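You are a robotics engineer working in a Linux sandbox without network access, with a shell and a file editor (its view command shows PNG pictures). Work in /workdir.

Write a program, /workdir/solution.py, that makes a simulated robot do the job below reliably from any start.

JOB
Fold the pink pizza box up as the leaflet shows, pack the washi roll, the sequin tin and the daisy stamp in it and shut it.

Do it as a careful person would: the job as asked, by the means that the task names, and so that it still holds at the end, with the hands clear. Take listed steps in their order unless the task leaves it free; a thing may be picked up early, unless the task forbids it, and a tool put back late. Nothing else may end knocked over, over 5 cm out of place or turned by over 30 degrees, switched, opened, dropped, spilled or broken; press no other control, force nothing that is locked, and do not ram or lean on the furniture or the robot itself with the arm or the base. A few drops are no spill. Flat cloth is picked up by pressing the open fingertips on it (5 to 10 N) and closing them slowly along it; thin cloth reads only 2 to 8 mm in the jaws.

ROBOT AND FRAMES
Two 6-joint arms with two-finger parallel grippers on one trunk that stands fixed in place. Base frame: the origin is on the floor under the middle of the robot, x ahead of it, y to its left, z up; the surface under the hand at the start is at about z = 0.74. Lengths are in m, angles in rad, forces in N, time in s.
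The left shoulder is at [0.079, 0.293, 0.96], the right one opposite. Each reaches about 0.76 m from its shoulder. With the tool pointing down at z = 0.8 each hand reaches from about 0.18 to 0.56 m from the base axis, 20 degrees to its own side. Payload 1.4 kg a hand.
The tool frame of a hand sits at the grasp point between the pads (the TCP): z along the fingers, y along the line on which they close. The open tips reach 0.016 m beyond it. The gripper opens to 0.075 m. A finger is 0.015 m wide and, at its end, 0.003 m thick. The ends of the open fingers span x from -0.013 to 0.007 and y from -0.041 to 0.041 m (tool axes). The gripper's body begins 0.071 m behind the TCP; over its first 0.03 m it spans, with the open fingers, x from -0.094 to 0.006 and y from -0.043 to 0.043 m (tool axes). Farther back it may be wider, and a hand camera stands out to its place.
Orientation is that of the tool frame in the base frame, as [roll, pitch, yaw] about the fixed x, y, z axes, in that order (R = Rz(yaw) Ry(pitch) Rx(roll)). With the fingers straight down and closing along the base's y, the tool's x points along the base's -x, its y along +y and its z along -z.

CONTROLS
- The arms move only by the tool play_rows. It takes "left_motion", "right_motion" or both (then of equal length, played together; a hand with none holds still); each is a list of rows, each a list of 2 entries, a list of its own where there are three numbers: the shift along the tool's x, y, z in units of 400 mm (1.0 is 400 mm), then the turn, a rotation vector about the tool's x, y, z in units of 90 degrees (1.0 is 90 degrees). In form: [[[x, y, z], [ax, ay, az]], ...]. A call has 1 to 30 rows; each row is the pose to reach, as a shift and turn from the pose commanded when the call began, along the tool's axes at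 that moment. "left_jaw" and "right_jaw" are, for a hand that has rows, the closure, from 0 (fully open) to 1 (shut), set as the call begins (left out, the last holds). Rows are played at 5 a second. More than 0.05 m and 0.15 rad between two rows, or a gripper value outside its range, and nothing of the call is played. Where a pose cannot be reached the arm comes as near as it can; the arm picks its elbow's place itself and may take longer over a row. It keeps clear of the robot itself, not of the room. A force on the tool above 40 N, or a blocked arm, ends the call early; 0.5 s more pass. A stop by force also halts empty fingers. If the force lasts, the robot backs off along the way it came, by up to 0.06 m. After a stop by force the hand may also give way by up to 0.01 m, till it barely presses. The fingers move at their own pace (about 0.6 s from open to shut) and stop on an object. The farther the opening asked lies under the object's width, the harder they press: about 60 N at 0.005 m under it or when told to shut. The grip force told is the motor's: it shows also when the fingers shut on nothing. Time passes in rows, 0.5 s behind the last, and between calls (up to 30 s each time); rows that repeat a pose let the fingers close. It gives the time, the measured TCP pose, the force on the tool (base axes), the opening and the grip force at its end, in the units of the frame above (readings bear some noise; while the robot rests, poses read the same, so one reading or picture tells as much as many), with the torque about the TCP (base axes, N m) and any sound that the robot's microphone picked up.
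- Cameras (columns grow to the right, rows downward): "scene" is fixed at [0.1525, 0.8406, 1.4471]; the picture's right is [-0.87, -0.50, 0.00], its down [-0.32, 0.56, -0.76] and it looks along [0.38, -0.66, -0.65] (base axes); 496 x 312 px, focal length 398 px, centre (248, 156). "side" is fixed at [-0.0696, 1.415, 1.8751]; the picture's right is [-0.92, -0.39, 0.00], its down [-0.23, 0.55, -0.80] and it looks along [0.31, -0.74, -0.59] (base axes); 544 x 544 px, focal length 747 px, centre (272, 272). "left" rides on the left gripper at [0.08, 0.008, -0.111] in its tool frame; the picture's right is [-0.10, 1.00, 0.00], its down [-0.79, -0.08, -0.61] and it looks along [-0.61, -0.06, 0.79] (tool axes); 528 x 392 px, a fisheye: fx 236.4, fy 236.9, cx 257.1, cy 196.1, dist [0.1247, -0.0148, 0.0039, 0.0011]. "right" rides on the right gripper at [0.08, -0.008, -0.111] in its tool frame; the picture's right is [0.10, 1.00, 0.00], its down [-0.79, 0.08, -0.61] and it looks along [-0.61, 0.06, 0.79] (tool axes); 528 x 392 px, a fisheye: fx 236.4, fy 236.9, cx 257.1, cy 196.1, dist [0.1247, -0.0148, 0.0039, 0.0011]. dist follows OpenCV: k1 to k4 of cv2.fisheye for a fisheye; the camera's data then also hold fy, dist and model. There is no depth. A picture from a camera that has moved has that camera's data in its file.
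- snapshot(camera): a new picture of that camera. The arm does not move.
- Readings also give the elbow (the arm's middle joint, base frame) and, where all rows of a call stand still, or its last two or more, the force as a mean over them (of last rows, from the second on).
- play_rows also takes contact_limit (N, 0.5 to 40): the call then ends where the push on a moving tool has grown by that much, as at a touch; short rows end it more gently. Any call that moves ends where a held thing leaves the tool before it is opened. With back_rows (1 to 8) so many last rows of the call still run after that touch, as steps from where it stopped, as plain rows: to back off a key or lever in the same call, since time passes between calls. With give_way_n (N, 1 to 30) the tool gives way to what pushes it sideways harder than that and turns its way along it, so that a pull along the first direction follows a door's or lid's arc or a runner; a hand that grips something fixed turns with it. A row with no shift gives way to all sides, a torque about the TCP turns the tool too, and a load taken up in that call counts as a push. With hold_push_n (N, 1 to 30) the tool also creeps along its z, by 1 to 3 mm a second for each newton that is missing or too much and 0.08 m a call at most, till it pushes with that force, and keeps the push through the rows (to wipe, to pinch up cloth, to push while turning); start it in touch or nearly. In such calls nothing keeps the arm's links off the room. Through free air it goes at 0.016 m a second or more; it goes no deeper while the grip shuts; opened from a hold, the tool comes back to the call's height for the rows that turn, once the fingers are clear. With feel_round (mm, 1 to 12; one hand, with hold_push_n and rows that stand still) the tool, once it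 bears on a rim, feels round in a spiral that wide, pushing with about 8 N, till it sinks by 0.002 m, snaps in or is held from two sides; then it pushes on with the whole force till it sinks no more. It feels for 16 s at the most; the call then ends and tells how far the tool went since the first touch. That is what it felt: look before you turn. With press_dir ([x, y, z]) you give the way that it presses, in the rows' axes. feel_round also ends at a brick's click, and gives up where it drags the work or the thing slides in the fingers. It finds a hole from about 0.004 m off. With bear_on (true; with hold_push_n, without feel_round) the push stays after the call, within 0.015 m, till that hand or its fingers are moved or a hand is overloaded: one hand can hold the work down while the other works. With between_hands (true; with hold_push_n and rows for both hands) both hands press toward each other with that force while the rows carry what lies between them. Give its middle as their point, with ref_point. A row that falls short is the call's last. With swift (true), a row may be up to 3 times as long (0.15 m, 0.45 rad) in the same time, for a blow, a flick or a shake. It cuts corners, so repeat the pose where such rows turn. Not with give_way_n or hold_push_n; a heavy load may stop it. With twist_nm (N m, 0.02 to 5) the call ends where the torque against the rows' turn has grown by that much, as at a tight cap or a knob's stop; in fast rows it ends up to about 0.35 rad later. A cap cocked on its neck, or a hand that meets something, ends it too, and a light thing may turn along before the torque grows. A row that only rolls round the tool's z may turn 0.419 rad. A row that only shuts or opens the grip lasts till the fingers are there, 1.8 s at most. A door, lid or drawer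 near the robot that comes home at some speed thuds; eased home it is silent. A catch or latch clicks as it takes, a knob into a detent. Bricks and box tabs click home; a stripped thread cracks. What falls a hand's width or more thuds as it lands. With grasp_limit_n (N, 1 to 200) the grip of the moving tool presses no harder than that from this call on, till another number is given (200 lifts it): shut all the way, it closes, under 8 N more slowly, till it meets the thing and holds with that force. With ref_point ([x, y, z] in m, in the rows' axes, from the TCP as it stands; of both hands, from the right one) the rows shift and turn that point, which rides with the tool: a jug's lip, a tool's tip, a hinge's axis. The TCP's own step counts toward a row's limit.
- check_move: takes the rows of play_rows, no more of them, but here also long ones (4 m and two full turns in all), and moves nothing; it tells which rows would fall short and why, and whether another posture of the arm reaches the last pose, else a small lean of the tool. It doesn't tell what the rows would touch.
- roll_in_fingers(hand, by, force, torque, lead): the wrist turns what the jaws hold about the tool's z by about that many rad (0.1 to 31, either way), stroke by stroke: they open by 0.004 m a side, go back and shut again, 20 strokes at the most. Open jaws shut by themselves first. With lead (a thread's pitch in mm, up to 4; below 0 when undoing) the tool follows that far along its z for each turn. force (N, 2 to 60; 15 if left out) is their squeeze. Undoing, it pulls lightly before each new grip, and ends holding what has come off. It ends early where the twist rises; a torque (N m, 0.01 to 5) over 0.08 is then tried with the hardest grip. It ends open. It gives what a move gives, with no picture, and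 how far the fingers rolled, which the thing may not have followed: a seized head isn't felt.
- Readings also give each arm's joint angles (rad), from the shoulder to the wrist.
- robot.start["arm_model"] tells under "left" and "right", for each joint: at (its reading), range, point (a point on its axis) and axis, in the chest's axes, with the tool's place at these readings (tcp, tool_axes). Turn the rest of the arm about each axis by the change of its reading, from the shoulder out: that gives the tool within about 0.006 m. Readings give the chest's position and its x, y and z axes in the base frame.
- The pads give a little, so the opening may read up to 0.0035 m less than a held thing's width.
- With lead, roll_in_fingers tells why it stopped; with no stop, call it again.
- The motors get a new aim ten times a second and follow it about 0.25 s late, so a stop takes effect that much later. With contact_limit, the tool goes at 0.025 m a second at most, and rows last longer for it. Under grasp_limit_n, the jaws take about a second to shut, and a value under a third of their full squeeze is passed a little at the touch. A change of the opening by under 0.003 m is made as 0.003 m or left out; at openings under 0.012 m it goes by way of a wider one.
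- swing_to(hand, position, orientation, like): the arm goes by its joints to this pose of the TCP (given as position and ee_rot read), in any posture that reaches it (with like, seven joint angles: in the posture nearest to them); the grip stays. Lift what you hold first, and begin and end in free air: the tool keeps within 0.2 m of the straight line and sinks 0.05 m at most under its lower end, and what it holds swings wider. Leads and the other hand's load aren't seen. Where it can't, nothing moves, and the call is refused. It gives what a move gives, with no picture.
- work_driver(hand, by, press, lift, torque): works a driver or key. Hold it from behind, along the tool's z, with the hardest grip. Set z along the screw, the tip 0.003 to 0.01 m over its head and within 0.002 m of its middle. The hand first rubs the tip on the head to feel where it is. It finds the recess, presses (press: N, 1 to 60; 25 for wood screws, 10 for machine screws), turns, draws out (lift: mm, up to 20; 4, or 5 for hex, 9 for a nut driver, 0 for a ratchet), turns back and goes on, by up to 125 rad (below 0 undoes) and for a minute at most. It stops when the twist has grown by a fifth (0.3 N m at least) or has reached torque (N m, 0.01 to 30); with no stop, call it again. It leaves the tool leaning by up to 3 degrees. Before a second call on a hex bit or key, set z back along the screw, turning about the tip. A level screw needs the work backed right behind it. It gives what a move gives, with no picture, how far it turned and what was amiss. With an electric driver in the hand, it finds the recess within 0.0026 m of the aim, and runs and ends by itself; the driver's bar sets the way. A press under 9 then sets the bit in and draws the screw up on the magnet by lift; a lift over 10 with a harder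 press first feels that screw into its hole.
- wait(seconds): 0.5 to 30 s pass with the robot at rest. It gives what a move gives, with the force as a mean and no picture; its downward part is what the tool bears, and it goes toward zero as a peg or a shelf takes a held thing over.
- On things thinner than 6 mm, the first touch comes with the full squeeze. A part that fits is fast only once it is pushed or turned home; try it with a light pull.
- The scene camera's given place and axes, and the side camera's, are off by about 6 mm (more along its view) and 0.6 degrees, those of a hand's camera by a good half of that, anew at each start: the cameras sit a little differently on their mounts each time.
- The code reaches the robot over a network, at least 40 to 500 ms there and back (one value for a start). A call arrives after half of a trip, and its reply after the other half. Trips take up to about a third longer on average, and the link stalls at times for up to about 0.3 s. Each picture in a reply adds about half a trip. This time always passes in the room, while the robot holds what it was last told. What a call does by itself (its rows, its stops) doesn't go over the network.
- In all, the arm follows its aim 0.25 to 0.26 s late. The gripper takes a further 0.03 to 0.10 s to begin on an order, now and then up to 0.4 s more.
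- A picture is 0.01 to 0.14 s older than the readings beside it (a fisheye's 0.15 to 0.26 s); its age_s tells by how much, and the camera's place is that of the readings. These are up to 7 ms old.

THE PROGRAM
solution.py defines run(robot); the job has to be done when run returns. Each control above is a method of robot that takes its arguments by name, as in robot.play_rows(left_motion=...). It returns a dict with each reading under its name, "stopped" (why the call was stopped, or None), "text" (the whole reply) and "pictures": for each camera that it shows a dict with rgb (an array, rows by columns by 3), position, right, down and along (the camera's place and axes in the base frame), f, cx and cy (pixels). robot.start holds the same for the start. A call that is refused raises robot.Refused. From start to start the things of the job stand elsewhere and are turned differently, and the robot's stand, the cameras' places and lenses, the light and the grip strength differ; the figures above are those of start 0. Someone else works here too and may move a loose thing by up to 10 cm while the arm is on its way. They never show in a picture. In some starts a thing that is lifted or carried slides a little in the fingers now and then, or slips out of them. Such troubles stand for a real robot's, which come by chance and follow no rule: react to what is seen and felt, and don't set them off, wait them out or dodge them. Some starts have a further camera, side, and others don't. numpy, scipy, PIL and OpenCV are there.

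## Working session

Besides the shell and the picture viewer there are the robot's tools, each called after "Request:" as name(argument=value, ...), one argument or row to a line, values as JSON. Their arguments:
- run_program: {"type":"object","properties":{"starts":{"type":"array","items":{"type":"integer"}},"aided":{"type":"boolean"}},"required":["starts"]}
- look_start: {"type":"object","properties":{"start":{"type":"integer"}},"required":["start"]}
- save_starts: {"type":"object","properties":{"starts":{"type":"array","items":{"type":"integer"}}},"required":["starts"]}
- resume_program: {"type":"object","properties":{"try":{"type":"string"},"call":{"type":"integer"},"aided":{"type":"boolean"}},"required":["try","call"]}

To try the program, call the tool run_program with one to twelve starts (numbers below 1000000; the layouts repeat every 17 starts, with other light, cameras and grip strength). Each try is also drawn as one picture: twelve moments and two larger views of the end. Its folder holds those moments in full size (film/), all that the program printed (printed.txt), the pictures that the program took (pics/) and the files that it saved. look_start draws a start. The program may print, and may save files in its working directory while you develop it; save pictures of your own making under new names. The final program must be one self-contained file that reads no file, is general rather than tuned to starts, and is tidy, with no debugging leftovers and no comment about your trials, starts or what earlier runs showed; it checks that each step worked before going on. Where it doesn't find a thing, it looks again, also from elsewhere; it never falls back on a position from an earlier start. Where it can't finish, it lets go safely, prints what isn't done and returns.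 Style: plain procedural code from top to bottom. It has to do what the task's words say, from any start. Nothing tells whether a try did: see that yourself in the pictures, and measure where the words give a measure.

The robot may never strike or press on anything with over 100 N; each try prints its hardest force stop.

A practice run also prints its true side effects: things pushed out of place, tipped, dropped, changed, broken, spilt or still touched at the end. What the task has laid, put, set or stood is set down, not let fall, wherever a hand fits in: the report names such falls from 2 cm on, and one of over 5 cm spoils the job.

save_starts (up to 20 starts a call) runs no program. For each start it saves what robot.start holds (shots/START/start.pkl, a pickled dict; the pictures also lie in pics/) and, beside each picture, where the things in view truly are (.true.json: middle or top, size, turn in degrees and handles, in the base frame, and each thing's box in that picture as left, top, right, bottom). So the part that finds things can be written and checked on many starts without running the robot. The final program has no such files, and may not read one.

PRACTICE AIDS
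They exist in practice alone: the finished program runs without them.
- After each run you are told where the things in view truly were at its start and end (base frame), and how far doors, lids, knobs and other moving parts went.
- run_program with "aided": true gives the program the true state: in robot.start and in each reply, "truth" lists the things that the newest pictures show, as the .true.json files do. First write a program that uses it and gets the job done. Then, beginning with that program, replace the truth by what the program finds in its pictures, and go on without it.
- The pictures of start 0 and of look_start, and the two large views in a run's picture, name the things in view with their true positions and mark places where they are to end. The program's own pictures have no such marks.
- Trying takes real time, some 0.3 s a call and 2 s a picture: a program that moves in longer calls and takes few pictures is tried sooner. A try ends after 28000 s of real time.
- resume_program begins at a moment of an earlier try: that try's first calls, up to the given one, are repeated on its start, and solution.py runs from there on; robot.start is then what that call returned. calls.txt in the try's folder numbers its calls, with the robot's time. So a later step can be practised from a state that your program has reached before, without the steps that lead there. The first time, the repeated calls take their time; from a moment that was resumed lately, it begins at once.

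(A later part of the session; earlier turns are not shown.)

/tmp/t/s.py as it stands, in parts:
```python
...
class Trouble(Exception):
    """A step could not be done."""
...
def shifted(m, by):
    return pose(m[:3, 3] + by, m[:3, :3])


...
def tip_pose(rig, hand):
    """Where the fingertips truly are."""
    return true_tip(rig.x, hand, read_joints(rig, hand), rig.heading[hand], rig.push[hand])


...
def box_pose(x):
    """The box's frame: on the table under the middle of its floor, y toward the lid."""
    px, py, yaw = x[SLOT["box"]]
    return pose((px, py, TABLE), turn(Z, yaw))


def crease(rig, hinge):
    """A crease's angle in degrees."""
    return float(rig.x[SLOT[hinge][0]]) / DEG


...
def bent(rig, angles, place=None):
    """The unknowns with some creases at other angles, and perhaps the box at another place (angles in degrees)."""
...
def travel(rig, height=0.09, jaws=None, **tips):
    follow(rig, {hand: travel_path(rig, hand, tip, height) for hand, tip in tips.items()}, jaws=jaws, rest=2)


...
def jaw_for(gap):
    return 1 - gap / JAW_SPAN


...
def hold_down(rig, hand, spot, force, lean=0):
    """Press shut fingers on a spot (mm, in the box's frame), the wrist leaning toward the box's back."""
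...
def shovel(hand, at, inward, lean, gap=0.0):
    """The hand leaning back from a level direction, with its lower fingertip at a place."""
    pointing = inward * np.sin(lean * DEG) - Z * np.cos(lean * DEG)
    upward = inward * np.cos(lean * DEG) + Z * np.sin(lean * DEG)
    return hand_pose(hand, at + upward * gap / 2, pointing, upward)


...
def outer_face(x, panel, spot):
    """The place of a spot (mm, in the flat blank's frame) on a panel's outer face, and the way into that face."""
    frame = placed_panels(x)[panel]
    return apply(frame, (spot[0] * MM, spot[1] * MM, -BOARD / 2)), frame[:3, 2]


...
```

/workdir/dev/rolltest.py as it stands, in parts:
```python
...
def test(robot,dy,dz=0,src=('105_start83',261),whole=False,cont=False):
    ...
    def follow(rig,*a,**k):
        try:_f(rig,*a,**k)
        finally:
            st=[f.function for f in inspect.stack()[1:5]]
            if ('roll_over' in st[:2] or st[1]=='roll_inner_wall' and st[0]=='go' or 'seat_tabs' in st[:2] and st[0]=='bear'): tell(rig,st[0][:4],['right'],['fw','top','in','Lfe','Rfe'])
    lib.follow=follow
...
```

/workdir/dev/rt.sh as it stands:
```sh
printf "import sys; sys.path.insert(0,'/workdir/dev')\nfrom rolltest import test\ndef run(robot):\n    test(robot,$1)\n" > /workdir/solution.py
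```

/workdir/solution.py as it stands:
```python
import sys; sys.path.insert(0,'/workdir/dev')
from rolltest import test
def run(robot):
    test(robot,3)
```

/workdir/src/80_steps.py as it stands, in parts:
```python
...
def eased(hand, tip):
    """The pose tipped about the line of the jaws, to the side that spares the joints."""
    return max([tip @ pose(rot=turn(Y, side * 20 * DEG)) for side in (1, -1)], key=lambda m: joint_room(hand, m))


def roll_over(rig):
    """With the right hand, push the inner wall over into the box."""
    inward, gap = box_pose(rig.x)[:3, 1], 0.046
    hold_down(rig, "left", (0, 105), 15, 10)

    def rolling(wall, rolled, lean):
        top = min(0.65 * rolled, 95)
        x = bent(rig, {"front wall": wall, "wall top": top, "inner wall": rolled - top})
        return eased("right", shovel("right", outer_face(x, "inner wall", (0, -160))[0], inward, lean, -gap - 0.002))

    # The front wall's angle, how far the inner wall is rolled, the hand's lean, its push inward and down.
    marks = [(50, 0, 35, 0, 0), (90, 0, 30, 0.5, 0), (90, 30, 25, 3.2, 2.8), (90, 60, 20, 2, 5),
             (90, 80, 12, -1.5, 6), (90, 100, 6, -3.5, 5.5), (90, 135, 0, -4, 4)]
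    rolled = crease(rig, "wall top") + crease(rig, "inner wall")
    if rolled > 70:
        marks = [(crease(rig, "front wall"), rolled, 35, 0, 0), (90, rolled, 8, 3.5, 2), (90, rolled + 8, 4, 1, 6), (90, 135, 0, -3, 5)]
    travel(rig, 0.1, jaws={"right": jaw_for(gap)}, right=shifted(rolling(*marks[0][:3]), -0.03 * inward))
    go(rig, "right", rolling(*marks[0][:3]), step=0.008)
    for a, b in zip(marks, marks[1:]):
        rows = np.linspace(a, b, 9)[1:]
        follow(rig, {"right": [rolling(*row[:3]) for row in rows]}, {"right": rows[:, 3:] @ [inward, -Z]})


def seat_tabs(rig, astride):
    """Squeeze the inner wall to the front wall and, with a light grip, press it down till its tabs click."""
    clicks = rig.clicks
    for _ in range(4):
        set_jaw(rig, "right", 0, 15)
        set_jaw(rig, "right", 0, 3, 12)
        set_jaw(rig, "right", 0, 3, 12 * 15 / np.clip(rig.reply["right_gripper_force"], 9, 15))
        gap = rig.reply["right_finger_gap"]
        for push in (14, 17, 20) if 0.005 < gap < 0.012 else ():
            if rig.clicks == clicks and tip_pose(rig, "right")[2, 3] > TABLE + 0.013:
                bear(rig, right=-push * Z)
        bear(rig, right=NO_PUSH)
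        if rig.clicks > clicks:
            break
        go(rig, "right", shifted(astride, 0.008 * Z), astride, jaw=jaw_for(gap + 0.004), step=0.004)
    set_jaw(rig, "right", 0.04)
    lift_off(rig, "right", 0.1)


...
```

```bash
cd /workdir && python3 - <<'E'
p='src/80_steps.py';s=open(p).read()
s=s.replace("""(90, 30, 25, 3.2, 2.8), (90, 60, 20, 2, 5),
             (90, 80, 12, -1.5, 6), (90, 100, 6, -3.5, 5.5), (90, 135, 0, -4, 4)]""","""(90, 30, 25, 3.2, 2.8), (90, 60, 20, 0, 4.5),
             (90, 80, 12, -5.5, 5), (90, 100, 6, -6.5, 5), (90, 135, 0, -4.5, 4)]""")
open(p,'w').write(s)
E
grep -n "STIFFNESS =" src/*.py; sh dev/rt.sh "3"
```

```text
src/10_arm.py:96:STIFFNESS = np.array([80.0, 80, 80, 10, 10, 10])
```

Request:
resume_program(
  try="104_start83",
  call=290,
  aided=true,
)

```text
start 83: the program ran to its end; ended at 898 s after 36 calls; force stops 0; side effects: none; picture: runs/109_start83/film.png
truly, at the start (base frame, m): pink pizza box middle [0.452, 0.18, 0.741], turned -19.0 degrees; washi roll middle [0.454, -0.085, 0.752], turned -117.0 degrees; pink pizza box inside top [0.453, 0.181, 0.743], turned -19.0 degrees; sequin tin middle [0.507, -0.139, 0.752], turned -105.0 degrees; daisy stamp middle [0.58, -0.155, 0.753], turned -125.0 degrees; pink pizza box left front ear middle [0.326, 0.123, 0.741], turned to -0.0 degrees (shut 90.0, open 0.0); pink pizza box inner wall middle [0.404, 0.04, 0.741], turned to 0.0 degrees (shut 90.0, open 0.0); pink pizza box left side middle [0.357, 0.213, 0.741], turned to -0.0 degrees (shut 90.0, open 0.0); pink pizza box wall top middle [0.413, 0.066, 0.741], turned to -0.0 degrees (shut 90.0, open 0.0); goods tray middle [0.512, -0.129, 0.746], turned -117.0 degrees; pink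 pizza box front wall middle [0.422, 0.092, 0.741], turned to -0.0 degrees (shut 90.0, open 0.0); pink pizza box left back ear middle [0.388, 0.3, 0.741], turned to 0.0 degrees (shut 90.0, open 0.0); pink pizza box right front ear middle [0.516, 0.057, 0.741], turned to -0.0 degrees (shut 90.0, open 0.0); pink pizza box back wall middle [0.483, 0.268, 0.741], turned to -0.0 degrees (shut 90.0, open 0.0); pink pizza box right side middle [0.547, 0.146, 0.741], turned to -0.0 degrees (shut 90.0, open 0.0); pink pizza box left lid wing middle [0.428, 0.383, 0.741], turned to 0.0 degrees (shut 90.0, open 0.0)
truly, at the end (base frame, m): pink pizza box middle [0.34, 0.188, 0.742], turned 4.0 degrees; washi roll middle [0.454, -0.085, 0.752], turned -117.0 degrees; pink pizza box inside top [0.34, 0.189, 0.743], turned 4.0 degrees; sequin tin middle [0.507, -0.139, 0.752], turned -105.0 degrees; daisy stamp middle [0.58, -0.155, 0.753], turned -125.0 degrees; pink pizza box right back ear middle [0.385, 0.258, 0.766], turned to 86.3 degrees (shut 90.0, open 0.0); pink pizza box lid middle [0.329, 0.369, 0.741], turned to 0.0 degrees (shut 90.0, open 0.0); pink pizza box back wall middle [0.334, 0.281, 0.742], turned to -0.0 degrees (shut 90.0, open 0.0); pink pizza box left back ear middle [0.286, 0.251, 0.766], turned to 87.1 degrees (shut 90.0, open 0.0); pink pizza box wall top middle [0.344, 0.122, 0.79], turned to 80.0 degrees (shut 90.0, open 0.0); pink pizza box right lid wing middle [0.418, 0.377, 0.742], turned to 0.3 degrees (shut 90.0, open 0.0); pink pizza box front wall middle [0.344, 0.118, 0.766], turned to 89.5 degrees (shut 90.0, open 0.0); pink pizza box right front ear middle [0.391, 0.125, 0.766], turned to 89.6 degrees (shut 90.0, open 0.0); pink pizza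 box inner wall middle [0.343, 0.125, 0.767], turned to 99.0 degrees (shut 90.0, open 0.0); pink pizza box left lid wing middle [0.239, 0.366, 0.742], turned to 0.6 degrees (shut 90.0, open 0.0); pink pizza box lid flap middle [0.323, 0.452, 0.742], turned to 0.1 degrees (shut 90.0, open 0.0)
truly, parts that move: pink pizza box left front ear turns from 90 (shut) to 0 (open) degrees: -0 at the start, -0 to 106.7 on the way, 89.6 at the end; pink pizza box inner wall turns from 90 (shut) to 0 (open) degrees: 0 at the start, 0 to 108.7 on the way, 99 at the end; pink pizza box left side turns from 90 (shut) to 0 (open) degrees: -0 at the start, -0 to 91.2 on the way, 88.8 at the end; pink pizza box wall top turns from 90 (shut) to 0 (open) degrees: -0 at the start, -0 to 97.4 on the way, 80 at the end; pink pizza box front wall turns from 90 (shut) to 0 (open) degrees: -0 at the start, -0 to 92.9 on the way, 89.5 at the end; pink pizza box left back ear turns from 90 (shut) to 0 (open) degrees: 0 at the start, 0 to 87.3 on the way, 87.1 at the end; pink pizza box right front ear turns from 90 (shut) to 0 (open) degrees: -0 at the start, -0 to 119.9 on the way, 89.6 at the end; pink pizza box back wall turns from 90 (shut) to 0 (open) degrees: -0 at the start, -0.5 to 2.1 on the way, -0 at the end
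[5 815s] start Rfe=88 Lbe=87 Rbe=86 fw=50 top=1 in=1 box 338,168,4 est+10-1-0
[9 830s] trav Lfe=88 fw=50 top=1 in=1 box 338,168,4 est+10+2-0 |r at -2,-182,51.5 err -2.2,-3.3,-4.5 F [0 0 3]
[10 832s] go Lfe=88 Rfe=88 fw=53 top=1 in=1 box 338,168,4 est+10+2-0 |r at -2,-150,52.8 err -1.7,-1.3,-3.2 F [-3 -3  2]
[11 835s] roll Lfe=90 Rfe=90 fw=89 top=3 in=2 box 338,168,4 tilt 2 est+10+2-0 |r at -1,-95,78.0 err -1.2,-2.8,-2.2 F [-4 -4  2]
[12 837s] roll Lfe=103 Rfe=120 fw=93 top=24 in=12 box 338,168,4 est+10+2-0 |r at -2,-77,70.3 err -1.5,-4.5,-7.3 F [-4 -7  2]
[13 840s] roll Lfe=107 Rfe=118 fw=93 top=54 in=12 box 338,168,4 est+10+2-0 |r at -1,-66,60.0 err -0.9,-8.8,-5.8 F [-3 -5  5]
[14 843s] roll Lfe=96 Rfe=96 fw=83 top=93 in=13 box 338,168,4 est+10+2-0 |r at -0,-72,47.6 err -0.5,-19.4,-8.6 F [-2 -2  6]
[15 846s] roll Lfe=94 Rfe=93 fw=84 top=89 in=26 box 338,168,4 est+10+2-0 |r at 0,-72,46.8 err 0.2,-20.9,1.9 F [-3 -2 10]
[16 848s] roll Lfe=90 Rfe=90 fw=89 top=97 in=62 box 338,168,4 est+10+2-0 |r at -1,-76,19.8 err -1.2,-15.9,-5.3 F [-3 -2  5]
[17 850s] go Lfe=90 Rfe=90 fw=90 top=94 in=50 box 338,168,4 est+10+2-0 |r at -2,-60,22.4 err -1.6,-4.6,1.4 F [-5 -7  1]
[24 867s] bear Lfe=90 Rfe=90 fw=90 top=75 in=105 box 340,188,4 est+8-18-0 |r at 2,-51,25.3 err 1.7,4.3,4.3 F [-1 -2 16]
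   [25] ['heard: click, click']
[25 868s] bear Lfe=90 Rfe=90 fw=90 top=81 in=100 box 340,188,4 est+8-18-0 |r at 2,-51,25.1 err 2.1,4.8,4.1 F [-2 -3 20]
[26 871s] bear Lfe=90 Rfe=90 fw=90 top=81 in=100 box 340,188,4 est+8-18-0 |r at 1,-52,22.2 err 1.2,3.4,1.2 F [-1 -1  2]
OK
[35 897s] end Rfe=90 Lbe=87 Rbe=86 fw=90 top=80 in=99 box 340,188,4 est+10-0-1
```

```bash
cd /workdir && sh dev/rt.sh "-4"
```

```text
(no output)
```

Request:
resume_program(
  try="104_start83",
  call=290,
  aided=true,
)

```text
start 83: the program ran to its end; ended at 917 s after 45 calls; force stops 0; side effects: none; picture: runs/110_start83/film.png
truly, at the start (base frame, m): pink pizza box middle [0.452, 0.18, 0.741], turned -19.0 degrees; washi roll middle [0.454, -0.085, 0.752], turned -117.0 degrees; pink pizza box inside top [0.453, 0.181, 0.743], turned -19.0 degrees; sequin tin middle [0.507, -0.139, 0.752], turned -105.0 degrees; daisy stamp middle [0.58, -0.155, 0.753], turned -125.0 degrees; pink pizza box left front ear middle [0.326, 0.123, 0.741], turned to -0.0 degrees (shut 90.0, open 0.0); pink pizza box inner wall middle [0.404, 0.04, 0.741], turned to 0.0 degrees (shut 90.0, open 0.0); pink pizza box left side middle [0.357, 0.213, 0.741], turned to -0.0 degrees (shut 90.0, open 0.0); pink pizza box wall top middle [0.413, 0.066, 0.741], turned to -0.0 degrees (shut 90.0, open 0.0); goods tray middle [0.512, -0.129, 0.746], turned -117.0 degrees; pink pizza box front wall middle [0.422, 0.092, 0.741], turned to -0.0 degrees (shut 90.0, open 0.0); pink pizza box left back ear middle [0.388, 0.3, 0.741], turned to 0.0 degrees (shut 90.0, open 0.0); pink pizza box right front ear middle [0.516, 0.057, 0.741], turned to -0.0 degrees (shut 90.0, open 0.0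); pink pizza box back wall middle [0.483, 0.268, 0.741], turned to -0.0 degrees (shut 90.0, open 0.0); pink pizza box right side middle [0.547, 0.146, 0.741], turned to -0.0 degrees (shut 90.0, open 0.0); pink pizza box left lid wing middle [0.428, 0.383, 0.741], turned to 0.0 degrees (shut 90.0, open 0.0)
truly, at the end (base frame, m): pink pizza box middle [0.338, 0.182, 0.742], turned 3.0 degrees; washi roll middle [0.454, -0.085, 0.752], turned -117.0 degrees; pink pizza box inside top [0.338, 0.183, 0.743], turned 3.0 degrees; sequin tin middle [0.507, -0.139, 0.752], turned -105.0 degrees; daisy stamp middle [0.58, -0.155, 0.753], turned -125.0 degrees; pink pizza box lid middle [0.328, 0.363, 0.742], turned to -0.1 degrees (shut 90.0, open 0.0); pink pizza box right back ear middle [0.384, 0.252, 0.766], turned to 86.2 degrees (shut 90.0, open 0.0); pink pizza box wall top middle [0.341, 0.116, 0.79], turned to 80.0 degrees (shut 90.0, open 0.0); pink pizza box back wall middle [0.333, 0.275, 0.742], turned to -0.0 degrees (shut 90.0, open 0.0); pink pizza box right lid wing middle [0.418, 0.371, 0.742], turned to 0.3 degrees (shut 90.0, open 0.0); pink pizza box left back ear middle [0.284, 0.246, 0.766], turned to 86.9 degrees (shut 90.0, open 0.0); pink pizza box front wall middle [0.342, 0.113, 0.766], turned to 89.5 degrees (shut 90.0, open 0.0); pink pizza box right front ear middle [0.389, 0.119, 0.766], turned to 89.6 degrees (shut 90.0, open 0.0); pink pizza box inner wall middle [0.341, 0.12, 0.767], turned to 99.0 degrees (shut 90.0, open 0.0); pink pizza box lid flap middle [0.324, 0.446, 0.742], turned to 0.2 degrees (shut 90.0, open 0.0); pink pizza box left lid wing middle [0.238, 0.361, 0.742], turned to 0.6 degrees (shut 90.0, open 0.0)
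truly, parts that move: pink pizza box left front ear turns from 90 (shut) to 0 (open) degrees: -0 at the start, -0 to 101.7 on the way, 89.6 at the end; pink pizza box inner wall turns from 90 (shut) to 0 (open) degrees: 0 at the start, 0 to 108.3 on the way, 99 at the end; pink pizza box left side turns from 90 (shut) to 0 (open) degrees: -0 at the start, -0 to 90.1 on the way, 88.7 at the end; pink pizza box wall top turns from 90 (shut) to 0 (open) degrees: -0 at the start, -0 to 93.6 on the way, 80 at the end; pink pizza box front wall turns from 90 (shut) to 0 (open) degrees: -0 at the start, -0 to 92.2 on the way, 89.5 at the end; pink pizza box left back ear turns from 90 (shut) to 0 (open) degrees: 0 at the start, 0 to 87.3 on the way, 86.9 at the end; pink pizza box right front ear turns from 90 (shut) to 0 (open) degrees: -0 at the start, -0 to 110.2 on the way, 89.6 at the end; pink pizza box back wall turns from 90 (shut) to 0 (open) degrees: -0 at the start, -0.9 to 0.8 on the way, -0 at the end
[5 815s] start Rfe=88 Lbe=87 Rbe=86 fw=50 top=1 in=1 box 338,168,4 est+11-1-0
[9 830s] trav fw=50 top=1 in=1 box 338,168,4 est+11-5-0 |r at -2,-181,52.5 err -1.5,-2.3,-3.6 F [1 0 2]
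[10 831s] go Lfe=88 Rfe=88 fw=50 top=1 in=1 box 338,168,4 est+11-5-0 |r at -1,-149,53.2 err -1.1,-0.1,-2.8 F [-3 -3  1]
[11 834s] roll Lfe=89 Rfe=89 fw=86 top=3 in=2 box 338,168,4 tilt 1 est+11-5-0 |r at 0,-94,78.8 err 0.1,-2.3,-1.4 F [-3 -4  0]
[12 837s] roll Lfe=100 Rfe=110 fw=92 top=18 in=12 box 338,168,4 est+11-5-0 |r at 0,-72,74.3 err 0.2,0.4,-3.3 F [-4 -7  2]
[13 840s] roll Lfe=102 Rfe=107 fw=92 top=49 in=12 box 338,168,4 est+11-5-0 |r at 1,-58,63.4 err 1.0,-0.8,-2.3 F [-4 -4  4]
[14 842s] roll Lfe=89 Rfe=89 fw=76 top=94 in=12 box 338,168,4 est+11-5-0 |r at 1,-67,50.2 err 1.2,-15.2,-6.1 F [-3 -1  6]
[15 845s] roll Lfe=89 Rfe=89 fw=76 top=94 in=13 box 338,168,4 est+11-5-0 |r at 1,-68,52.0 err 1.5,-16.3,7.1 F [-4 -2 10]
[16 848s] roll Lfe=89 Rfe=89 fw=77 top=82 in=32 box 338,168,4 est+11-5-0 |r at 2,-67,50.0 err 2.1,-6.9,24.9 F [-4 -3 14]
[17 849s] go Lfe=90 Rfe=90 fw=88 top=92 in=44 box 338,168,4 est+11-5-0 |r at 1,-54,31.2 err 1.5,1.3,10.2 F [-1 -4  3]
[24 865s] bear Lfe=90 Rfe=90 fw=90 top=87 in=75 box 338,180,4 est+11-17-0 |r at 3,-49,31.5 err 2.7,6.3,10.5 F [ 0 -2  4]
[29 877s] bear Lfe=90 Rfe=90 fw=90 top=76 in=92 box 338,182,4 est+11-19-0 |r at 4,-48,28.2 err 3.7,7.5,7.2 F [ 1 -2  7]
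   [34] ['heard: click, click']
[34 889s] bear Lfe=90 Rfe=90 fw=90 top=80 in=100 box 338,182,3 est+11-19+1 |r at 3,-50,24.1 err 2.9,5.9,3.1 F [-2 -4 18]
[35 891s] bear Lfe=90 Rfe=90 fw=90 top=80 in=100 box 338,182,3 est+11-19+1 |r at 2,-51,21.7 err 2.1,4.8,0.7 F [-2 -3  3]
OK
[44 916s] end Rfe=90 Lbe=87 Rbe=86 fw=90 top=80 in=99 box 338,182,3 est+12-1-0
```

```bash
cd /workdir && python3 - <<'E'
p='src/80_steps.py';s=open(p).read()
s=s.replace("""(90, 30, 25, 3.2, 2.8), (90, 60, 20, 0, 4.5),
             (90, 80, 12, -5.5, 5), (90, 100, 6, -6.5, 5), (90, 135, 0, -4.5, 4)]""","""(90, 30, 25, 3.2, 2.8), (90, 60, 20, 0.5, 4.5),
             (90, 80, 12, -5.5, 5), (90, 95, 7, -4.5, 5), (90, 108, 4, -0.5, 5), (90, 135, 0, -4, 4)]""")
open(p,'w').write(s)
E
sh dev/rt.sh "-4"
```

```text
(no output)
```

Request:
resume_program(
  try="104_start83",
  call=290,
  aided=true,
)

```text
start 83: the program ran to its end; ended at 932 s after 51 calls; force stops 0; side effects: none; picture: runs/111_start83/film.png
truly, at the start (base frame, m): pink pizza box middle [0.452, 0.18, 0.741], turned -19.0 degrees; washi roll middle [0.454, -0.085, 0.752], turned -117.0 degrees; pink pizza box inside top [0.453, 0.181, 0.743], turned -19.0 degrees; sequin tin middle [0.507, -0.139, 0.752], turned -105.0 degrees; daisy stamp middle [0.58, -0.155, 0.753], turned -125.0 degrees; pink pizza box left front ear middle [0.326, 0.123, 0.741], turned to -0.0 degrees (shut 90.0, open 0.0); pink pizza box inner wall middle [0.404, 0.04, 0.741], turned to 0.0 degrees (shut 90.0, open 0.0); pink pizza box left side middle [0.357, 0.213, 0.741], turned to -0.0 degrees (shut 90.0, open 0.0); pink pizza box wall top middle [0.413, 0.066, 0.741], turned to -0.0 degrees (shut 90.0, open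 0.0); goods tray middle [0.512, -0.129, 0.746], turned -117.0 degrees; pink pizza box front wall middle [0.422, 0.092, 0.741], turned to -0.0 degrees (shut 90.0, open 0.0); pink pizza box left back ear middle [0.388, 0.3, 0.741], turned to 0.0 degrees (shut 90.0, open 0.0); pink pizza box right front ear middle [0.516, 0.057, 0.741], turned to -0.0 degrees (shut 90.0, open 0.0); pink pizza box back wall middle [0.483, 0.268, 0.741], turned to -0.0 degrees (shut 90.0, open 0.0); pink pizza box right side middle [0.547, 0.146, 0.741], turned to -0.0 degrees (shut 90.0, open 0.0); pink pizza box left lid wing middle [0.428, 0.383, 0.741], turned to 0.0 degrees (shut 90.0, open 0.0)
truly, at the end (base frame, m): pink pizza box middle [0.337, 0.182, 0.742], turned 3.0 degrees; washi roll middle [0.454, -0.085, 0.752], turned -117.0 degrees; pink pizza box inside top [0.337, 0.184, 0.743], turned 3.0 degrees; sequin tin middle [0.507, -0.139, 0.752], turned -105.0 degrees; daisy stamp middle [0.58, -0.155, 0.753], turned -125.0 degrees; pink pizza box lid middle [0.326, 0.363, 0.742], turned to -0.1 degrees (shut 90.0, open 0.0); pink pizza box right back ear middle [0.383, 0.252, 0.766], turned to 86.2 degrees (shut 90.0, open 0.0); pink pizza box wall top middle [0.341, 0.116, 0.79], turned to 79.9 degrees (shut 90.0, open 0.0); pink pizza box right lid wing middle [0.416, 0.371, 0.742], turned to 0.3 degrees (shut 90.0, open 0.0); pink pizza box back wall middle [0.332, 0.275, 0.742], turned to -0.0 degrees (shut 90.0, open 0.0); pink pizza box left back ear middle [0.283, 0.246, 0.766], turned to 86.9 degrees (shut 90.0, open 0.0); pink pizza box front wall middle [0.341, 0.113, 0.766], turned to 89.5 degrees (shut 90.0, open 0.0); pink pizza box right front ear middle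 [0.389, 0.119, 0.766], turned to 89.6 degrees (shut 90.0, open 0.0); pink pizza box inner wall middle [0.341, 0.12, 0.767], turned to 99.1 degrees (shut 90.0, open 0.0); pink pizza box lid flap middle [0.322, 0.446, 0.742], turned to 0.2 degrees (shut 90.0, open 0.0); pink pizza box left lid wing middle [0.236, 0.36, 0.742], turned to 0.6 degrees (shut 90.0, open 0.0)
truly, parts that move: pink pizza box left front ear turns from 90 (shut) to 0 (open) degrees: -0 at the start, -0 to 102.3 on the way, 89.6 at the end; pink pizza box inner wall turns from 90 (shut) to 0 (open) degrees: 0 at the start, 0 to 110.5 on the way, 99.1 at the end; pink pizza box left side turns from 90 (shut) to 0 (open) degrees: -0 at the start, -0 to 90.3 on the way, 88.7 at the end; pink pizza box wall top turns from 90 (shut) to 0 (open) degrees: -0 at the start, -0 to 93.6 on the way, 79.9 at the end; pink pizza box front wall turns from 90 (shut) to 0 (open) degrees: -0 at the start, -0 to 92.2 on the way, 89.5 at the end; pink pizza box left back ear turns from 90 (shut) to 0 (open) degrees: 0 at the start, 0 to 87.3 on the way, 86.9 at the end; pink pizza box right front ear turns from 90 (shut) to 0 (open) degrees: -0 at the start, -0 to 110.4 on the way, 89.6 at the end; pink pizza box back wall turns from 90 (shut) to 0 (open) degrees: -0 at the start, -0.7 to 1 on the way, -0 at the end
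[5 815s] start Rfe=88 Lbe=87 Rbe=86 fw=50 top=1 in=1 box 338,168,4 est+11-1-0
[9 830s] trav fw=50 top=1 in=1 box 338,168,4 est+11-5-0 |r at -1,-181,53.1 err -1.3,-2.6,-3.0 F [1 0 2]
[10 832s] go Lfe=88 Rfe=88 fw=50 top=1 in=1 box 338,168,4 est+11-5-0 |r at -1,-148,53.8 err -0.7,0.1,-2.3 F [-4 -3  1]
[11 834s] roll Lfe=88 Rfe=89 fw=86 top=3 in=2 box 338,168,4 tilt 1 est+11-5-0 |r at -0,-94,79.1 err -0.3,-2.4,-1.1 F [-4 -4  0]
[12 837s] roll Lfe=100 Rfe=110 fw=92 top=18 in=12 box 338,168,4 est+11-5-0 |r at -1,-71,74.0 err -0.7,0.9,-3.6 F [-3 -8  3]
[13 840s] roll Lfe=102 Rfe=109 fw=92 top=50 in=12 box 338,168,4 est+11-5-0 |r at 0,-57,62.6 err 0.5,-0.3,-3.1 F [-4 -5  4]
[14 842s] roll Lfe=89 Rfe=89 fw=76 top=94 in=13 box 338,168,4 est+11-5-0 |r at 1,-67,49.9 err 0.7,-14.8,-6.3 F [-2 -1  6]
[15 845s] roll Lfe=89 Rfe=89 fw=76 top=94 in=13 box 338,168,4 est+11-5-0 |r at 0,-66,51.2 err 0.3,-15.0,3.3 F [-4 -4  9]
[16 848s] roll Lfe=90 Rfe=90 fw=77 top=93 in=14 box 338,168,4 est+11-5-0 |r at -1,-65,51.4 err -0.7,-13.3,11.2 F [-3 -6 11]
[17 850s] roll Lfe=91 Rfe=91 fw=78 top=79 in=37 box 338,168,4 est+11-5-0 |r at 2,-66,48.3 err 1.9,-5.7,23.2 F [-4 -1 15]
[18 852s] go Lfe=90 Rfe=90 fw=88 top=92 in=44 box 338,168,4 est+11-5-0 |r at 2,-54,30.5 err 1.6,1.1,9.5 F [-2 -4  3]
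[25 869s] bear Lfe=90 Rfe=90 fw=90 top=88 in=72 box 337,176,4 est+12-13-0 |r at 3,-52,30.4 err 2.6,3.5,9.4 F [-1 -1  5]
[30 880s] bear Lfe=90 Rfe=90 fw=90 top=81 in=83 box 337,180,4 est+12-17-0 |r at 3,-49,29.6 err 3.0,6.7,8.6 F [-1  0  7]
[35 891s] bear Lfe=90 Rfe=90 fw=90 top=74 in=96 box 337,181,4 est+12-18-0 |r at 3,-50,28.8 err 2.7,6.0,7.8 F [1 2 7]
   [40] ['heard: click, click']
[40 903s] bear Lfe=90 Rfe=90 fw=90 top=80 in=100 box 337,182,3 est+12-19+1 |r at 3,-50,28.1 err 2.9,6.0,7.1 F [-1 -1 19]
[41 905s] bear Lfe=90 Rfe=90 fw=90 top=80 in=100 box 337,182,3 est+12-19+1 |r at 2,-51,25.3 err 2.0,4.8,4.3 F [-2 -4  6]
OK
[50 931s] end Rfe=90 Lbe=87 Rbe=86 fw=90 top=80 in=99 box 337,182,3 est+12-1+0
```

```bash
cd /workdir && sh dev/rt.sh "5"
```

```text
(no output)
```

Request:
resume_program(
  try="104_start83",
  call=290,
  aided=true,
)

```text
start 83: the program ran to its end; ended at 931 s after 51 calls; force stops 0; side effects: none; picture: runs/112_start83/film.png
truly, at the start (base frame, m): pink pizza box middle [0.452, 0.18, 0.741], turned -19.0 degrees; washi roll middle [0.454, -0.085, 0.752], turned -117.0 degrees; pink pizza box inside top [0.453, 0.181, 0.743], turned -19.0 degrees; sequin tin middle [0.507, -0.139, 0.752], turned -105.0 degrees; daisy stamp middle [0.58, -0.155, 0.753], turned -125.0 degrees; pink pizza box left front ear middle [0.326, 0.123, 0.741], turned to -0.0 degrees (shut 90.0, open 0.0); pink pizza box inner wall middle [0.404, 0.04, 0.741], turned to 0.0 degrees (shut 90.0, open 0.0); pink pizza box left side middle [0.357, 0.213, 0.741], turned to -0.0 degrees (shut 90.0, open 0.0); pink pizza box wall top middle [0.413, 0.066, 0.741], turned to -0.0 degrees (shut 90.0, open 0.0); goods tray middle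 [0.512, -0.129, 0.746], turned -117.0 degrees; pink pizza box front wall middle [0.422, 0.092, 0.741], turned to -0.0 degrees (shut 90.0, open 0.0); pink pizza box left back ear middle [0.388, 0.3, 0.741], turned to 0.0 degrees (shut 90.0, open 0.0); pink pizza box right front ear middle [0.516, 0.057, 0.741], turned to -0.0 degrees (shut 90.0, open 0.0); pink pizza box back wall middle [0.483, 0.268, 0.741], turned to -0.0 degrees (shut 90.0, open 0.0); pink pizza box right side middle [0.547, 0.146, 0.741], turned to -0.0 degrees (shut 90.0, open 0.0); pink pizza box left lid wing middle [0.428, 0.383, 0.741], turned to 0.0 degrees (shut 90.0, open 0.0)
truly, at the end (base frame, m): pink pizza box middle [0.338, 0.191, 0.742], turned 3.0 degrees; washi roll middle [0.454, -0.085, 0.752], turned -117.0 degrees; pink pizza box inside top [0.338, 0.192, 0.743], turned 3.0 degrees; sequin tin middle [0.507, -0.139, 0.752], turned -105.0 degrees; daisy stamp middle [0.58, -0.155, 0.753], turned -125.0 degrees; pink pizza box right back ear middle [0.385, 0.261, 0.766], turned to 86.2 degrees (shut 90.0, open 0.0); pink pizza box lid middle [0.328, 0.372, 0.742], turned to -0.1 degrees (shut 90.0, open 0.0); pink pizza box back wall middle [0.333, 0.284, 0.742], turned to -0.0 degrees (shut 90.0, open 0.0); pink pizza box left back ear middle [0.285, 0.255, 0.766], turned to 86.9 degrees (shut 90.0, open 0.0); pink pizza box wall top middle [0.342, 0.125, 0.79], turned to 80.1 degrees (shut 90.0, open 0.0); pink pizza box right lid wing middle [0.418, 0.38, 0.742], turned to 0.3 degrees (shut 90.0, open 0.0); pink pizza box front wall middle [0.342, 0.122, 0.766], turned to 89.5 degrees (shut 90.0, open 0.0); pink pizza box right front ear middle [0.39, 0.128, 0.766],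 turned to 89.6 degrees (shut 90.0, open 0.0); pink pizza box inner wall middle [0.342, 0.129, 0.767], turned to 98.9 degrees (shut 90.0, open 0.0); pink pizza box lid flap middle [0.323, 0.455, 0.742], turned to 0.2 degrees (shut 90.0, open 0.0); pink pizza box left lid wing middle [0.238, 0.369, 0.742], turned to 0.6 degrees (shut 90.0, open 0.0)
truly, parts that move: pink pizza box left front ear turns from 90 (shut) to 0 (open) degrees: -0 at the start, -0 to 108.5 on the way, 89.6 at the end; pink pizza box inner wall turns from 90 (shut) to 0 (open) degrees: 0 at the start, 0 to 107.9 on the way, 98.9 at the end; pink pizza box left side turns from 90 (shut) to 0 (open) degrees: -0 at the start, -0 to 91.7 on the way, 88.7 at the end; pink pizza box wall top turns from 90 (shut) to 0 (open) degrees: -0 at the start, -0 to 97 on the way, 80.1 at the end; pink pizza box front wall turns from 90 (shut) to 0 (open) degrees: -0 at the start, -0 to 93.3 on the way, 89.5 at the end; pink pizza box left back ear turns from 90 (shut) to 0 (open) degrees: 0 at the start, 0 to 87.3 on the way, 86.9 at the end; pink pizza box right front ear turns from 90 (shut) to 0 (open) degrees: -0 at the start, -0 to 122.7 on the way, 89.6 at the end; pink pizza box back wall turns from 90 (shut) to 0 (open) degrees: -0 at the start, -0.6 to 2.7 on the way, -0 at the end
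[5 815s] start Rfe=88 Lbe=87 Rbe=86 fw=50 top=1 in=1 box 338,168,4 est+10-1-0
[9 830s] trav Lfe=88 Rfe=88 fw=50 top=1 in=1 box 338,168,4 est+10+4-0 |r at -2,-181,52.0 err -2.0,-2.5,-4.0 F [-1 -1  2]
[10 832s] go Lfe=88 Rfe=88 fw=54 top=1 in=1 box 338,168,4 est+10+4-0 |r at -2,-150,53.0 err -1.8,-1.4,-3.1 F [-4 -3  2]
[11 834s] roll Lfe=90 Rfe=90 fw=90 top=3 in=2 box 338,168,4 tilt 3 est+10+4-0 |r at -1,-95,78.3 err -1.2,-2.8,-1.9 F [-3 -5  0]
[12 837s] roll Lfe=104 Rfe=123 fw=93 top=27 in=12 box 338,168,4 tilt 1 est+10+4-0 |r at -2,-77,69.0 err -1.8,-5.0,-8.6 F [-3 -8  2]
[13 840s] roll Lfe=108 Rfe=122 fw=93 top=55 in=12 box 338,168,4 est+10+4-0 |r at -1,-68,59.0 err -1.2,-11.3,-6.8 F [-3 -6  6]
[14 842s] roll Lfe=108 Rfe=108 fw=90 top=78 in=13 box 338,168,4 est+10+4-0 |r at -0,-69,52.6 err -0.3,-17.2,-3.7 F [-2 -2  7]
[15 845s] roll Lfe=96 Rfe=95 fw=84 top=92 in=18 box 338,168,4 est+10+4-0 |r at -1,-73,47.7 err -1.1,-21.5,-0.3 F [-4 -4  9]
[16 848s] roll Lfe=96 Rfe=94 fw=85 top=92 in=21 box 338,168,4 est+10+4-0 |r at -1,-69,45.7 err -1.0,-17.1,5.5 F [-3 -7  9]
[17 850s] roll Lfe=94 Rfe=94 fw=86 top=90 in=29 box 338,168,4 est+10+4-0 |r at 1,-70,43.7 err 1.0,-10.1,18.6 F [-2 -3 12]
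[18 852s] go Lfe=93 Rfe=93 fw=86 top=88 in=35 box 338,168,4 est+10+4-0 |r at -0,-65,40.3 err -0.5,-8.9,19.3 F [-5 -9  6]
[25 868s] bear Lfe=90 Rfe=90 fw=90 top=89 in=71 box 338,185,4 est+10-13-0 |r at 3,-53,34.0 err 2.8,2.5,13.0 F [-2 -4  6]
[30 880s] bear Lfe=90 Rfe=90 fw=90 top=83 in=80 box 338,190,4 est+10-18-0 |r at 4,-49,31.1 err 4.4,6.9,10.1 F [-2 -3  5]
[35 891s] bear Lfe=90 Rfe=90 fw=90 top=72 in=99 box 338,192,4 est+10-20-0 |r at 4,-49,28.2 err 4.0,7.1,7.2 F [0 0 5]
   [40] ['heard: click, click']
[40 903s] bear Lfe=90 Rfe=90 fw=90 top=80 in=100 box 338,191,3 est+10-19+1 |r at 3,-50,25.8 err 3.4,5.4,4.8 F [-1 -1 18]
[41 905s] bear Lfe=90 Rfe=90 fw=90 top=80 in=100 box 338,191,3 est+10-19+1 |r at 2,-51,23.2 err 2.5,4.2,2.2 F [-3 -5  5]
OK
[50 930s] end Rfe=90 Lbe=87 Rbe=86 fw=90 top=80 in=99 box 338,191,3 est+11-0+0
```

```bash
cd /workdir && cp old/src_104/80_steps.py src/80_steps.py && python3 - <<'E'
p='src/80_steps.py';s=open(p).read()
a=s.index("def roll_over(rig):");b=s.index("def seat_tabs")
s=s[:a]+'''def roll_over(rig):
    """With the right hand, push the inner wall over into the box.

    It gets past the ears only while the front wall stands upright and doesn't bear on them."""
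    inward, gap = box_pose(rig.x)[:3, 1], 0.046
    hold_down(rig, "left", (0, 105), 15, 10)

    def rolling(wall, rolled, lean):
        top = min(0.65 * rolled, 95)
        x = bent(rig, {"front wall": wall, "wall top": top, "inner wall": rolled - top})
        return eased("right", shovel("right", outer_face(x, "inner wall", (0, -160))[0], inward, lean, -gap - 0.002))

    def roll(marks, pull=0):
        """Go through some marks with a further pull outward, and tell how far from the last the hand has stopped."""
        for a, b in zip(marks, marks[1:]):
            rows = np.linspace(a, b, 9)[1:]
            follow(rig, {"right": [rolling(*row[:3]) for row in rows]}, {"right": rows[:, 3:] @ [inward, -Z] - pull * inward})
        return tip_pose(rig, "right")[:3, 3] - rig.aim["right"][:3, 3]

    # The front wall's angle, how far the inner wall is rolled, the hand's lean, its push inward and down.
    rising = [(50, 0, 35, 0, 0), (90, 0, 30, 0.5, 0), (90, 30, 25, 3.2, 2.8), (90, 60, 20, 2, 5)]
    falling = [(90, 80, 12, -1.5, 6), (90, 100, 6, -3.5, 5.5), (90, 135, 0, -4, 4)]
    rolled = crease(rig, "wall top") + crease(rig, "inner wall")
    if rolled > 70:
        rising = [(crease(rig, "front wall"), rolled, 35, 0, 0), (90, rolled, 8, 3.5, 2)]
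        falling = [(90, rolled + 8, 4, 1, 6), (90, 135, 0, -3, 5)]
    travel(rig, 0.1, jaws={"right": jaw_for(gap)}, right=shifted(rolling(*rising[0][:3]), -0.03 * inward))
    go(rig, "right", rolling(*rising[0][:3]), step=0.008)
    pull = np.clip(-350 * (roll(rising) @ inward + 0.003), -1, 3)
    for change in (0, 2, -2):
        if roll([rising[-1], *falling], pull + change)[2] < 0.008:
            return
        roll([falling[-1], (*rising[-1][:3], 0, 3)], pull)
    raise Trouble("the inner wall caught on the ears")


'''+s[b:]
open(p,'w').write(s)
p='dev/rolltest.py';s=open(p).read()
s=s.replace("st[1]=='roll_inner_wall' and st[0]=='go' or ","st[1]=='roll_inner_wall' and st[0]=='go' or ").replace("if ('roll_over' in st[:2] or","if (st[0]=='roll' or")
open(p,'w').write(s)
E
sh dev/rt.sh "3"
```

```text
(no output)
```

Request:
resume_program(
  try="104_start83",
  call=290,
  aided=true,
)

```text
start 83: the program ran to its end; ended at 914 s after 44 calls; force stops 0; side effects: none; picture: runs/113_start83/film.png
truly, at the start (base frame, m): pink pizza box middle [0.452, 0.18, 0.741], turned -19.0 degrees; washi roll middle [0.454, -0.085, 0.752], turned -117.0 degrees; pink pizza box inside top [0.453, 0.181, 0.743], turned -19.0 degrees; sequin tin middle [0.507, -0.139, 0.752], turned -105.0 degrees; daisy stamp middle [0.58, -0.155, 0.753], turned -125.0 degrees; pink pizza box left front ear middle [0.326, 0.123, 0.741], turned to -0.0 degrees (shut 90.0, open 0.0); pink pizza box inner wall middle [0.404, 0.04, 0.741], turned to 0.0 degrees (shut 90.0, open 0.0); pink pizza box left side middle [0.357, 0.213, 0.741], turned to -0.0 degrees (shut 90.0, open 0.0); pink pizza box wall top middle [0.413, 0.066, 0.741], turned to -0.0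 degrees (shut 90.0, open 0.0); goods tray middle [0.512, -0.129, 0.746], turned -117.0 degrees; pink pizza box front wall middle [0.422, 0.092, 0.741], turned to -0.0 degrees (shut 90.0, open 0.0); pink pizza box left back ear middle [0.388, 0.3, 0.741], turned to 0.0 degrees (shut 90.0, open 0.0); pink pizza box right front ear middle [0.516, 0.057, 0.741], turned to -0.0 degrees (shut 90.0, open 0.0); pink pizza box back wall middle [0.483, 0.268, 0.741], turned to -0.0 degrees (shut 90.0, open 0.0); pink pizza box right side middle [0.547, 0.146, 0.741], turned to -0.0 degrees (shut 90.0, open 0.0); pink pizza box left lid wing middle [0.428, 0.383, 0.741], turned to 0.0 degrees (shut 90.0, open 0.0)
truly, at the end (base frame, m): pink pizza box middle [0.339, 0.187, 0.742], turned 4.0 degrees; washi roll middle [0.454, -0.085, 0.752], turned -117.0 degrees; pink pizza box inside top [0.339, 0.189, 0.743], turned 4.0 degrees; sequin tin middle [0.507, -0.139, 0.752], turned -105.0 degrees; daisy stamp middle [0.58, -0.155, 0.753], turned -125.0 degrees; pink pizza box right back ear middle [0.385, 0.258, 0.766], turned to 86.3 degrees (shut 90.0, open 0.0); pink pizza box lid middle [0.328, 0.368, 0.742], turned to 0.1 degrees (shut 90.0, open 0.0); pink pizza box back wall middle [0.333, 0.28, 0.742], turned to -0.1 degrees (shut 90.0, open 0.0); pink pizza box left back ear middle [0.285, 0.251, 0.766], turned to 87.1 degrees (shut 90.0, open 0.0); pink pizza box wall top middle [0.344, 0.121, 0.79], turned to 79.6 degrees (shut 90.0, open 0.0); pink pizza box right lid wing middle [0.418, 0.377, 0.742], turned to 0.3 degrees (shut 90.0, open 0.0); pink pizza box front wall middle [0.344, 0.118, 0.766], turned to 89.5 degrees (shut 90.0, open 0.0); pink pizza box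 right front ear middle [0.391, 0.125, 0.766], turned to 89.6 degrees (shut 90.0, open 0.0); pink pizza box inner wall middle [0.343, 0.125, 0.767], turned to 99.4 degrees (shut 90.0, open 0.0); pink pizza box lid flap middle [0.323, 0.451, 0.742], turned to 0.1 degrees (shut 90.0, open 0.0); pink pizza box left lid wing middle [0.238, 0.365, 0.742], turned to 0.6 degrees (shut 90.0, open 0.0)
truly, parts that move: pink pizza box left front ear turns from 90 (shut) to 0 (open) degrees: -0 at the start, -0 to 110.1 on the way, 89.6 at the end; pink pizza box inner wall turns from 90 (shut) to 0 (open) degrees: 0 at the start, 0 to 109.9 on the way, 99.4 at the end; pink pizza box left side turns from 90 (shut) to 0 (open) degrees: -0 at the start, -0 to 91.7 on the way, 88.8 at the end; pink pizza box wall top turns from 90 (shut) to 0 (open) degrees: -0 at the start, -0 to 97.6 on the way, 79.6 at the end; pink pizza box front wall turns from 90 (shut) to 0 (open) degrees: -0 at the start, -0 to 93 on the way, 89.5 at the end; pink pizza box left back ear turns from 90 (shut) to 0 (open) degrees: 0 at the start, 0 to 87.3 on the way, 87.1 at the end; pink pizza box right front ear turns from 90 (shut) to 0 (open) degrees: -0 at the start, -0 to 119.5 on the way, 89.6 at the end; pink pizza box back wall turns from 90 (shut) to 0 (open) degrees: -0 at the start, -0.6 to 2.2 on the way, -0.1 at the end
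[5 815s] start Rfe=88 Lbe=87 Rbe=86 fw=50 top=1 in=1 box 338,168,4 est+11-1-0
[11 834s] roll Lfe=89 Rfe=90 fw=89 top=3 in=2 box 338,168,4 tilt 2 est+11+2-0 |r at -0,-95,78.8 err -0.1,-3.0,-1.4 F [-3 -5  1]
[12 837s] roll Lfe=103 Rfe=119 fw=93 top=24 in=12 box 338,168,4 est+11+2-0 |r at -0,-76,70.6 err -0.3,-4.3,-7.0 F [-5 -7  2]
[13 840s] roll Lfe=108 Rfe=120 fw=93 top=56 in=12 box 338,168,4 est+11+2-0 |r at -0,-65,58.8 err -0.3,-7.8,-7.0 F [-3 -8  4]
[14 842s] roll Lfe=110 Rfe=110 fw=92 top=66 in=14 box 338,168,4 est+11+2-0 |r at 0,-64,56.8 err 0.0,-11.4,0.6 F [-3 -4  9]
[15 845s] roll Lfe=109 Rfe=106 fw=91 top=86 in=15 box 338,168,4 est+11+2-0 |r at 1,-65,48.5 err 1.1,-14.0,3.7 F [-3 -3  9]
[16 848s] roll Lfe=108 Rfe=101 fw=91 top=86 in=16 box 338,168,4 est+11+2-0 |r at 2,-66,48.9 err 1.5,-5.7,23.8 F [-5 -2 14]
[17 850s] roll Lfe=88 Rfe=88 fw=76 top=85 in=10 box 338,168,4 est+11+2-0 |r at -1,-76,53.2 err -0.7,-19.1,-12.5 F [4 4 2]
[18 853s] roll Lfe=89 Rfe=89 fw=77 top=94 in=12 box 338,168,4 est+11+2-0 |r at -1,-75,50.8 err -0.6,-22.9,-5.5 F [-3 -3  8]
[19 856s] roll Lfe=89 Rfe=89 fw=77 top=92 in=15 box 338,168,4 est+11+2-0 |r at 1,-76,52.3 err 1.4,-25.0,7.4 F [-4 -2 12]
[20 858s] roll Lfe=89 Rfe=89 fw=78 top=87 in=24 box 338,168,4 est+11+2-0 |r at 1,-76,51.6 err 1.4,-15.9,26.5 F [-4 -1 15]
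[21 861s] roll Lfe=88 Rfe=88 fw=74 top=83 in=19 box 338,168,4 est+11+2-0 |r at -1,-78,51.1 err -1.1,-20.9,-14.6 F [4 2 0]
[22 864s] roll Lfe=89 Rfe=89 fw=87 top=94 in=22 box 338,168,4 est+11+2-0 |r at -1,-66,41.2 err -0.9,-14.1,-15.0 F [-3 -4  3]
[23 867s] roll Lfe=90 Rfe=90 fw=88 top=98 in=31 box 338,168,4 est+11+2-0 |r at -2,-69,36.7 err -1.8,-17.2,-8.2 F [-2 -4  6]
[24 869s] roll Lfe=90 Rfe=90 fw=89 top=98 in=61 box 338,168,4 est+11+2-0 |r at -2,-75,18.1 err -1.7,-15.0,-7.0 F [-4 -3  4]
[25 871s] go Lfe=90 Rfe=90 fw=89 top=96 in=50 box 338,168,4 est+11+2-0 |r at -2,-61,20.4 err -1.7,-4.9,-0.6 F [-5 -8  3]
[32 888s] bear Lfe=90 Rfe=90 fw=90 top=74 in=106 box 339,187,4 est+10-17-0 |r at 2,-51,23.7 err 1.7,4.1,2.7 F [-1  0 15]
   [33] ['heard: click, click']
[33 890s] bear Lfe=90 Rfe=90 fw=90 top=80 in=100 box 339,187,4 est+10-17-0 |r at 2,-51,23.1 err 2.5,4.2,2.1 F [ 1  2 20]
[34 892s] bear Lfe=90 Rfe=90 fw=90 top=80 in=100 box 339,187,4 est+10-17-0 |r at 1,-52,20.1 err 0.9,3.3,-0.9 F [1 0 3]
OK
[43 913s] end Rfe=90 Lbe=87 Rbe=86 fw=90 top=80 in=99 box 339,187,4 est+11-0-1
```

```bash
cd /workdir && sh dev/rt.sh "-4"
```

```text
(no output)
```

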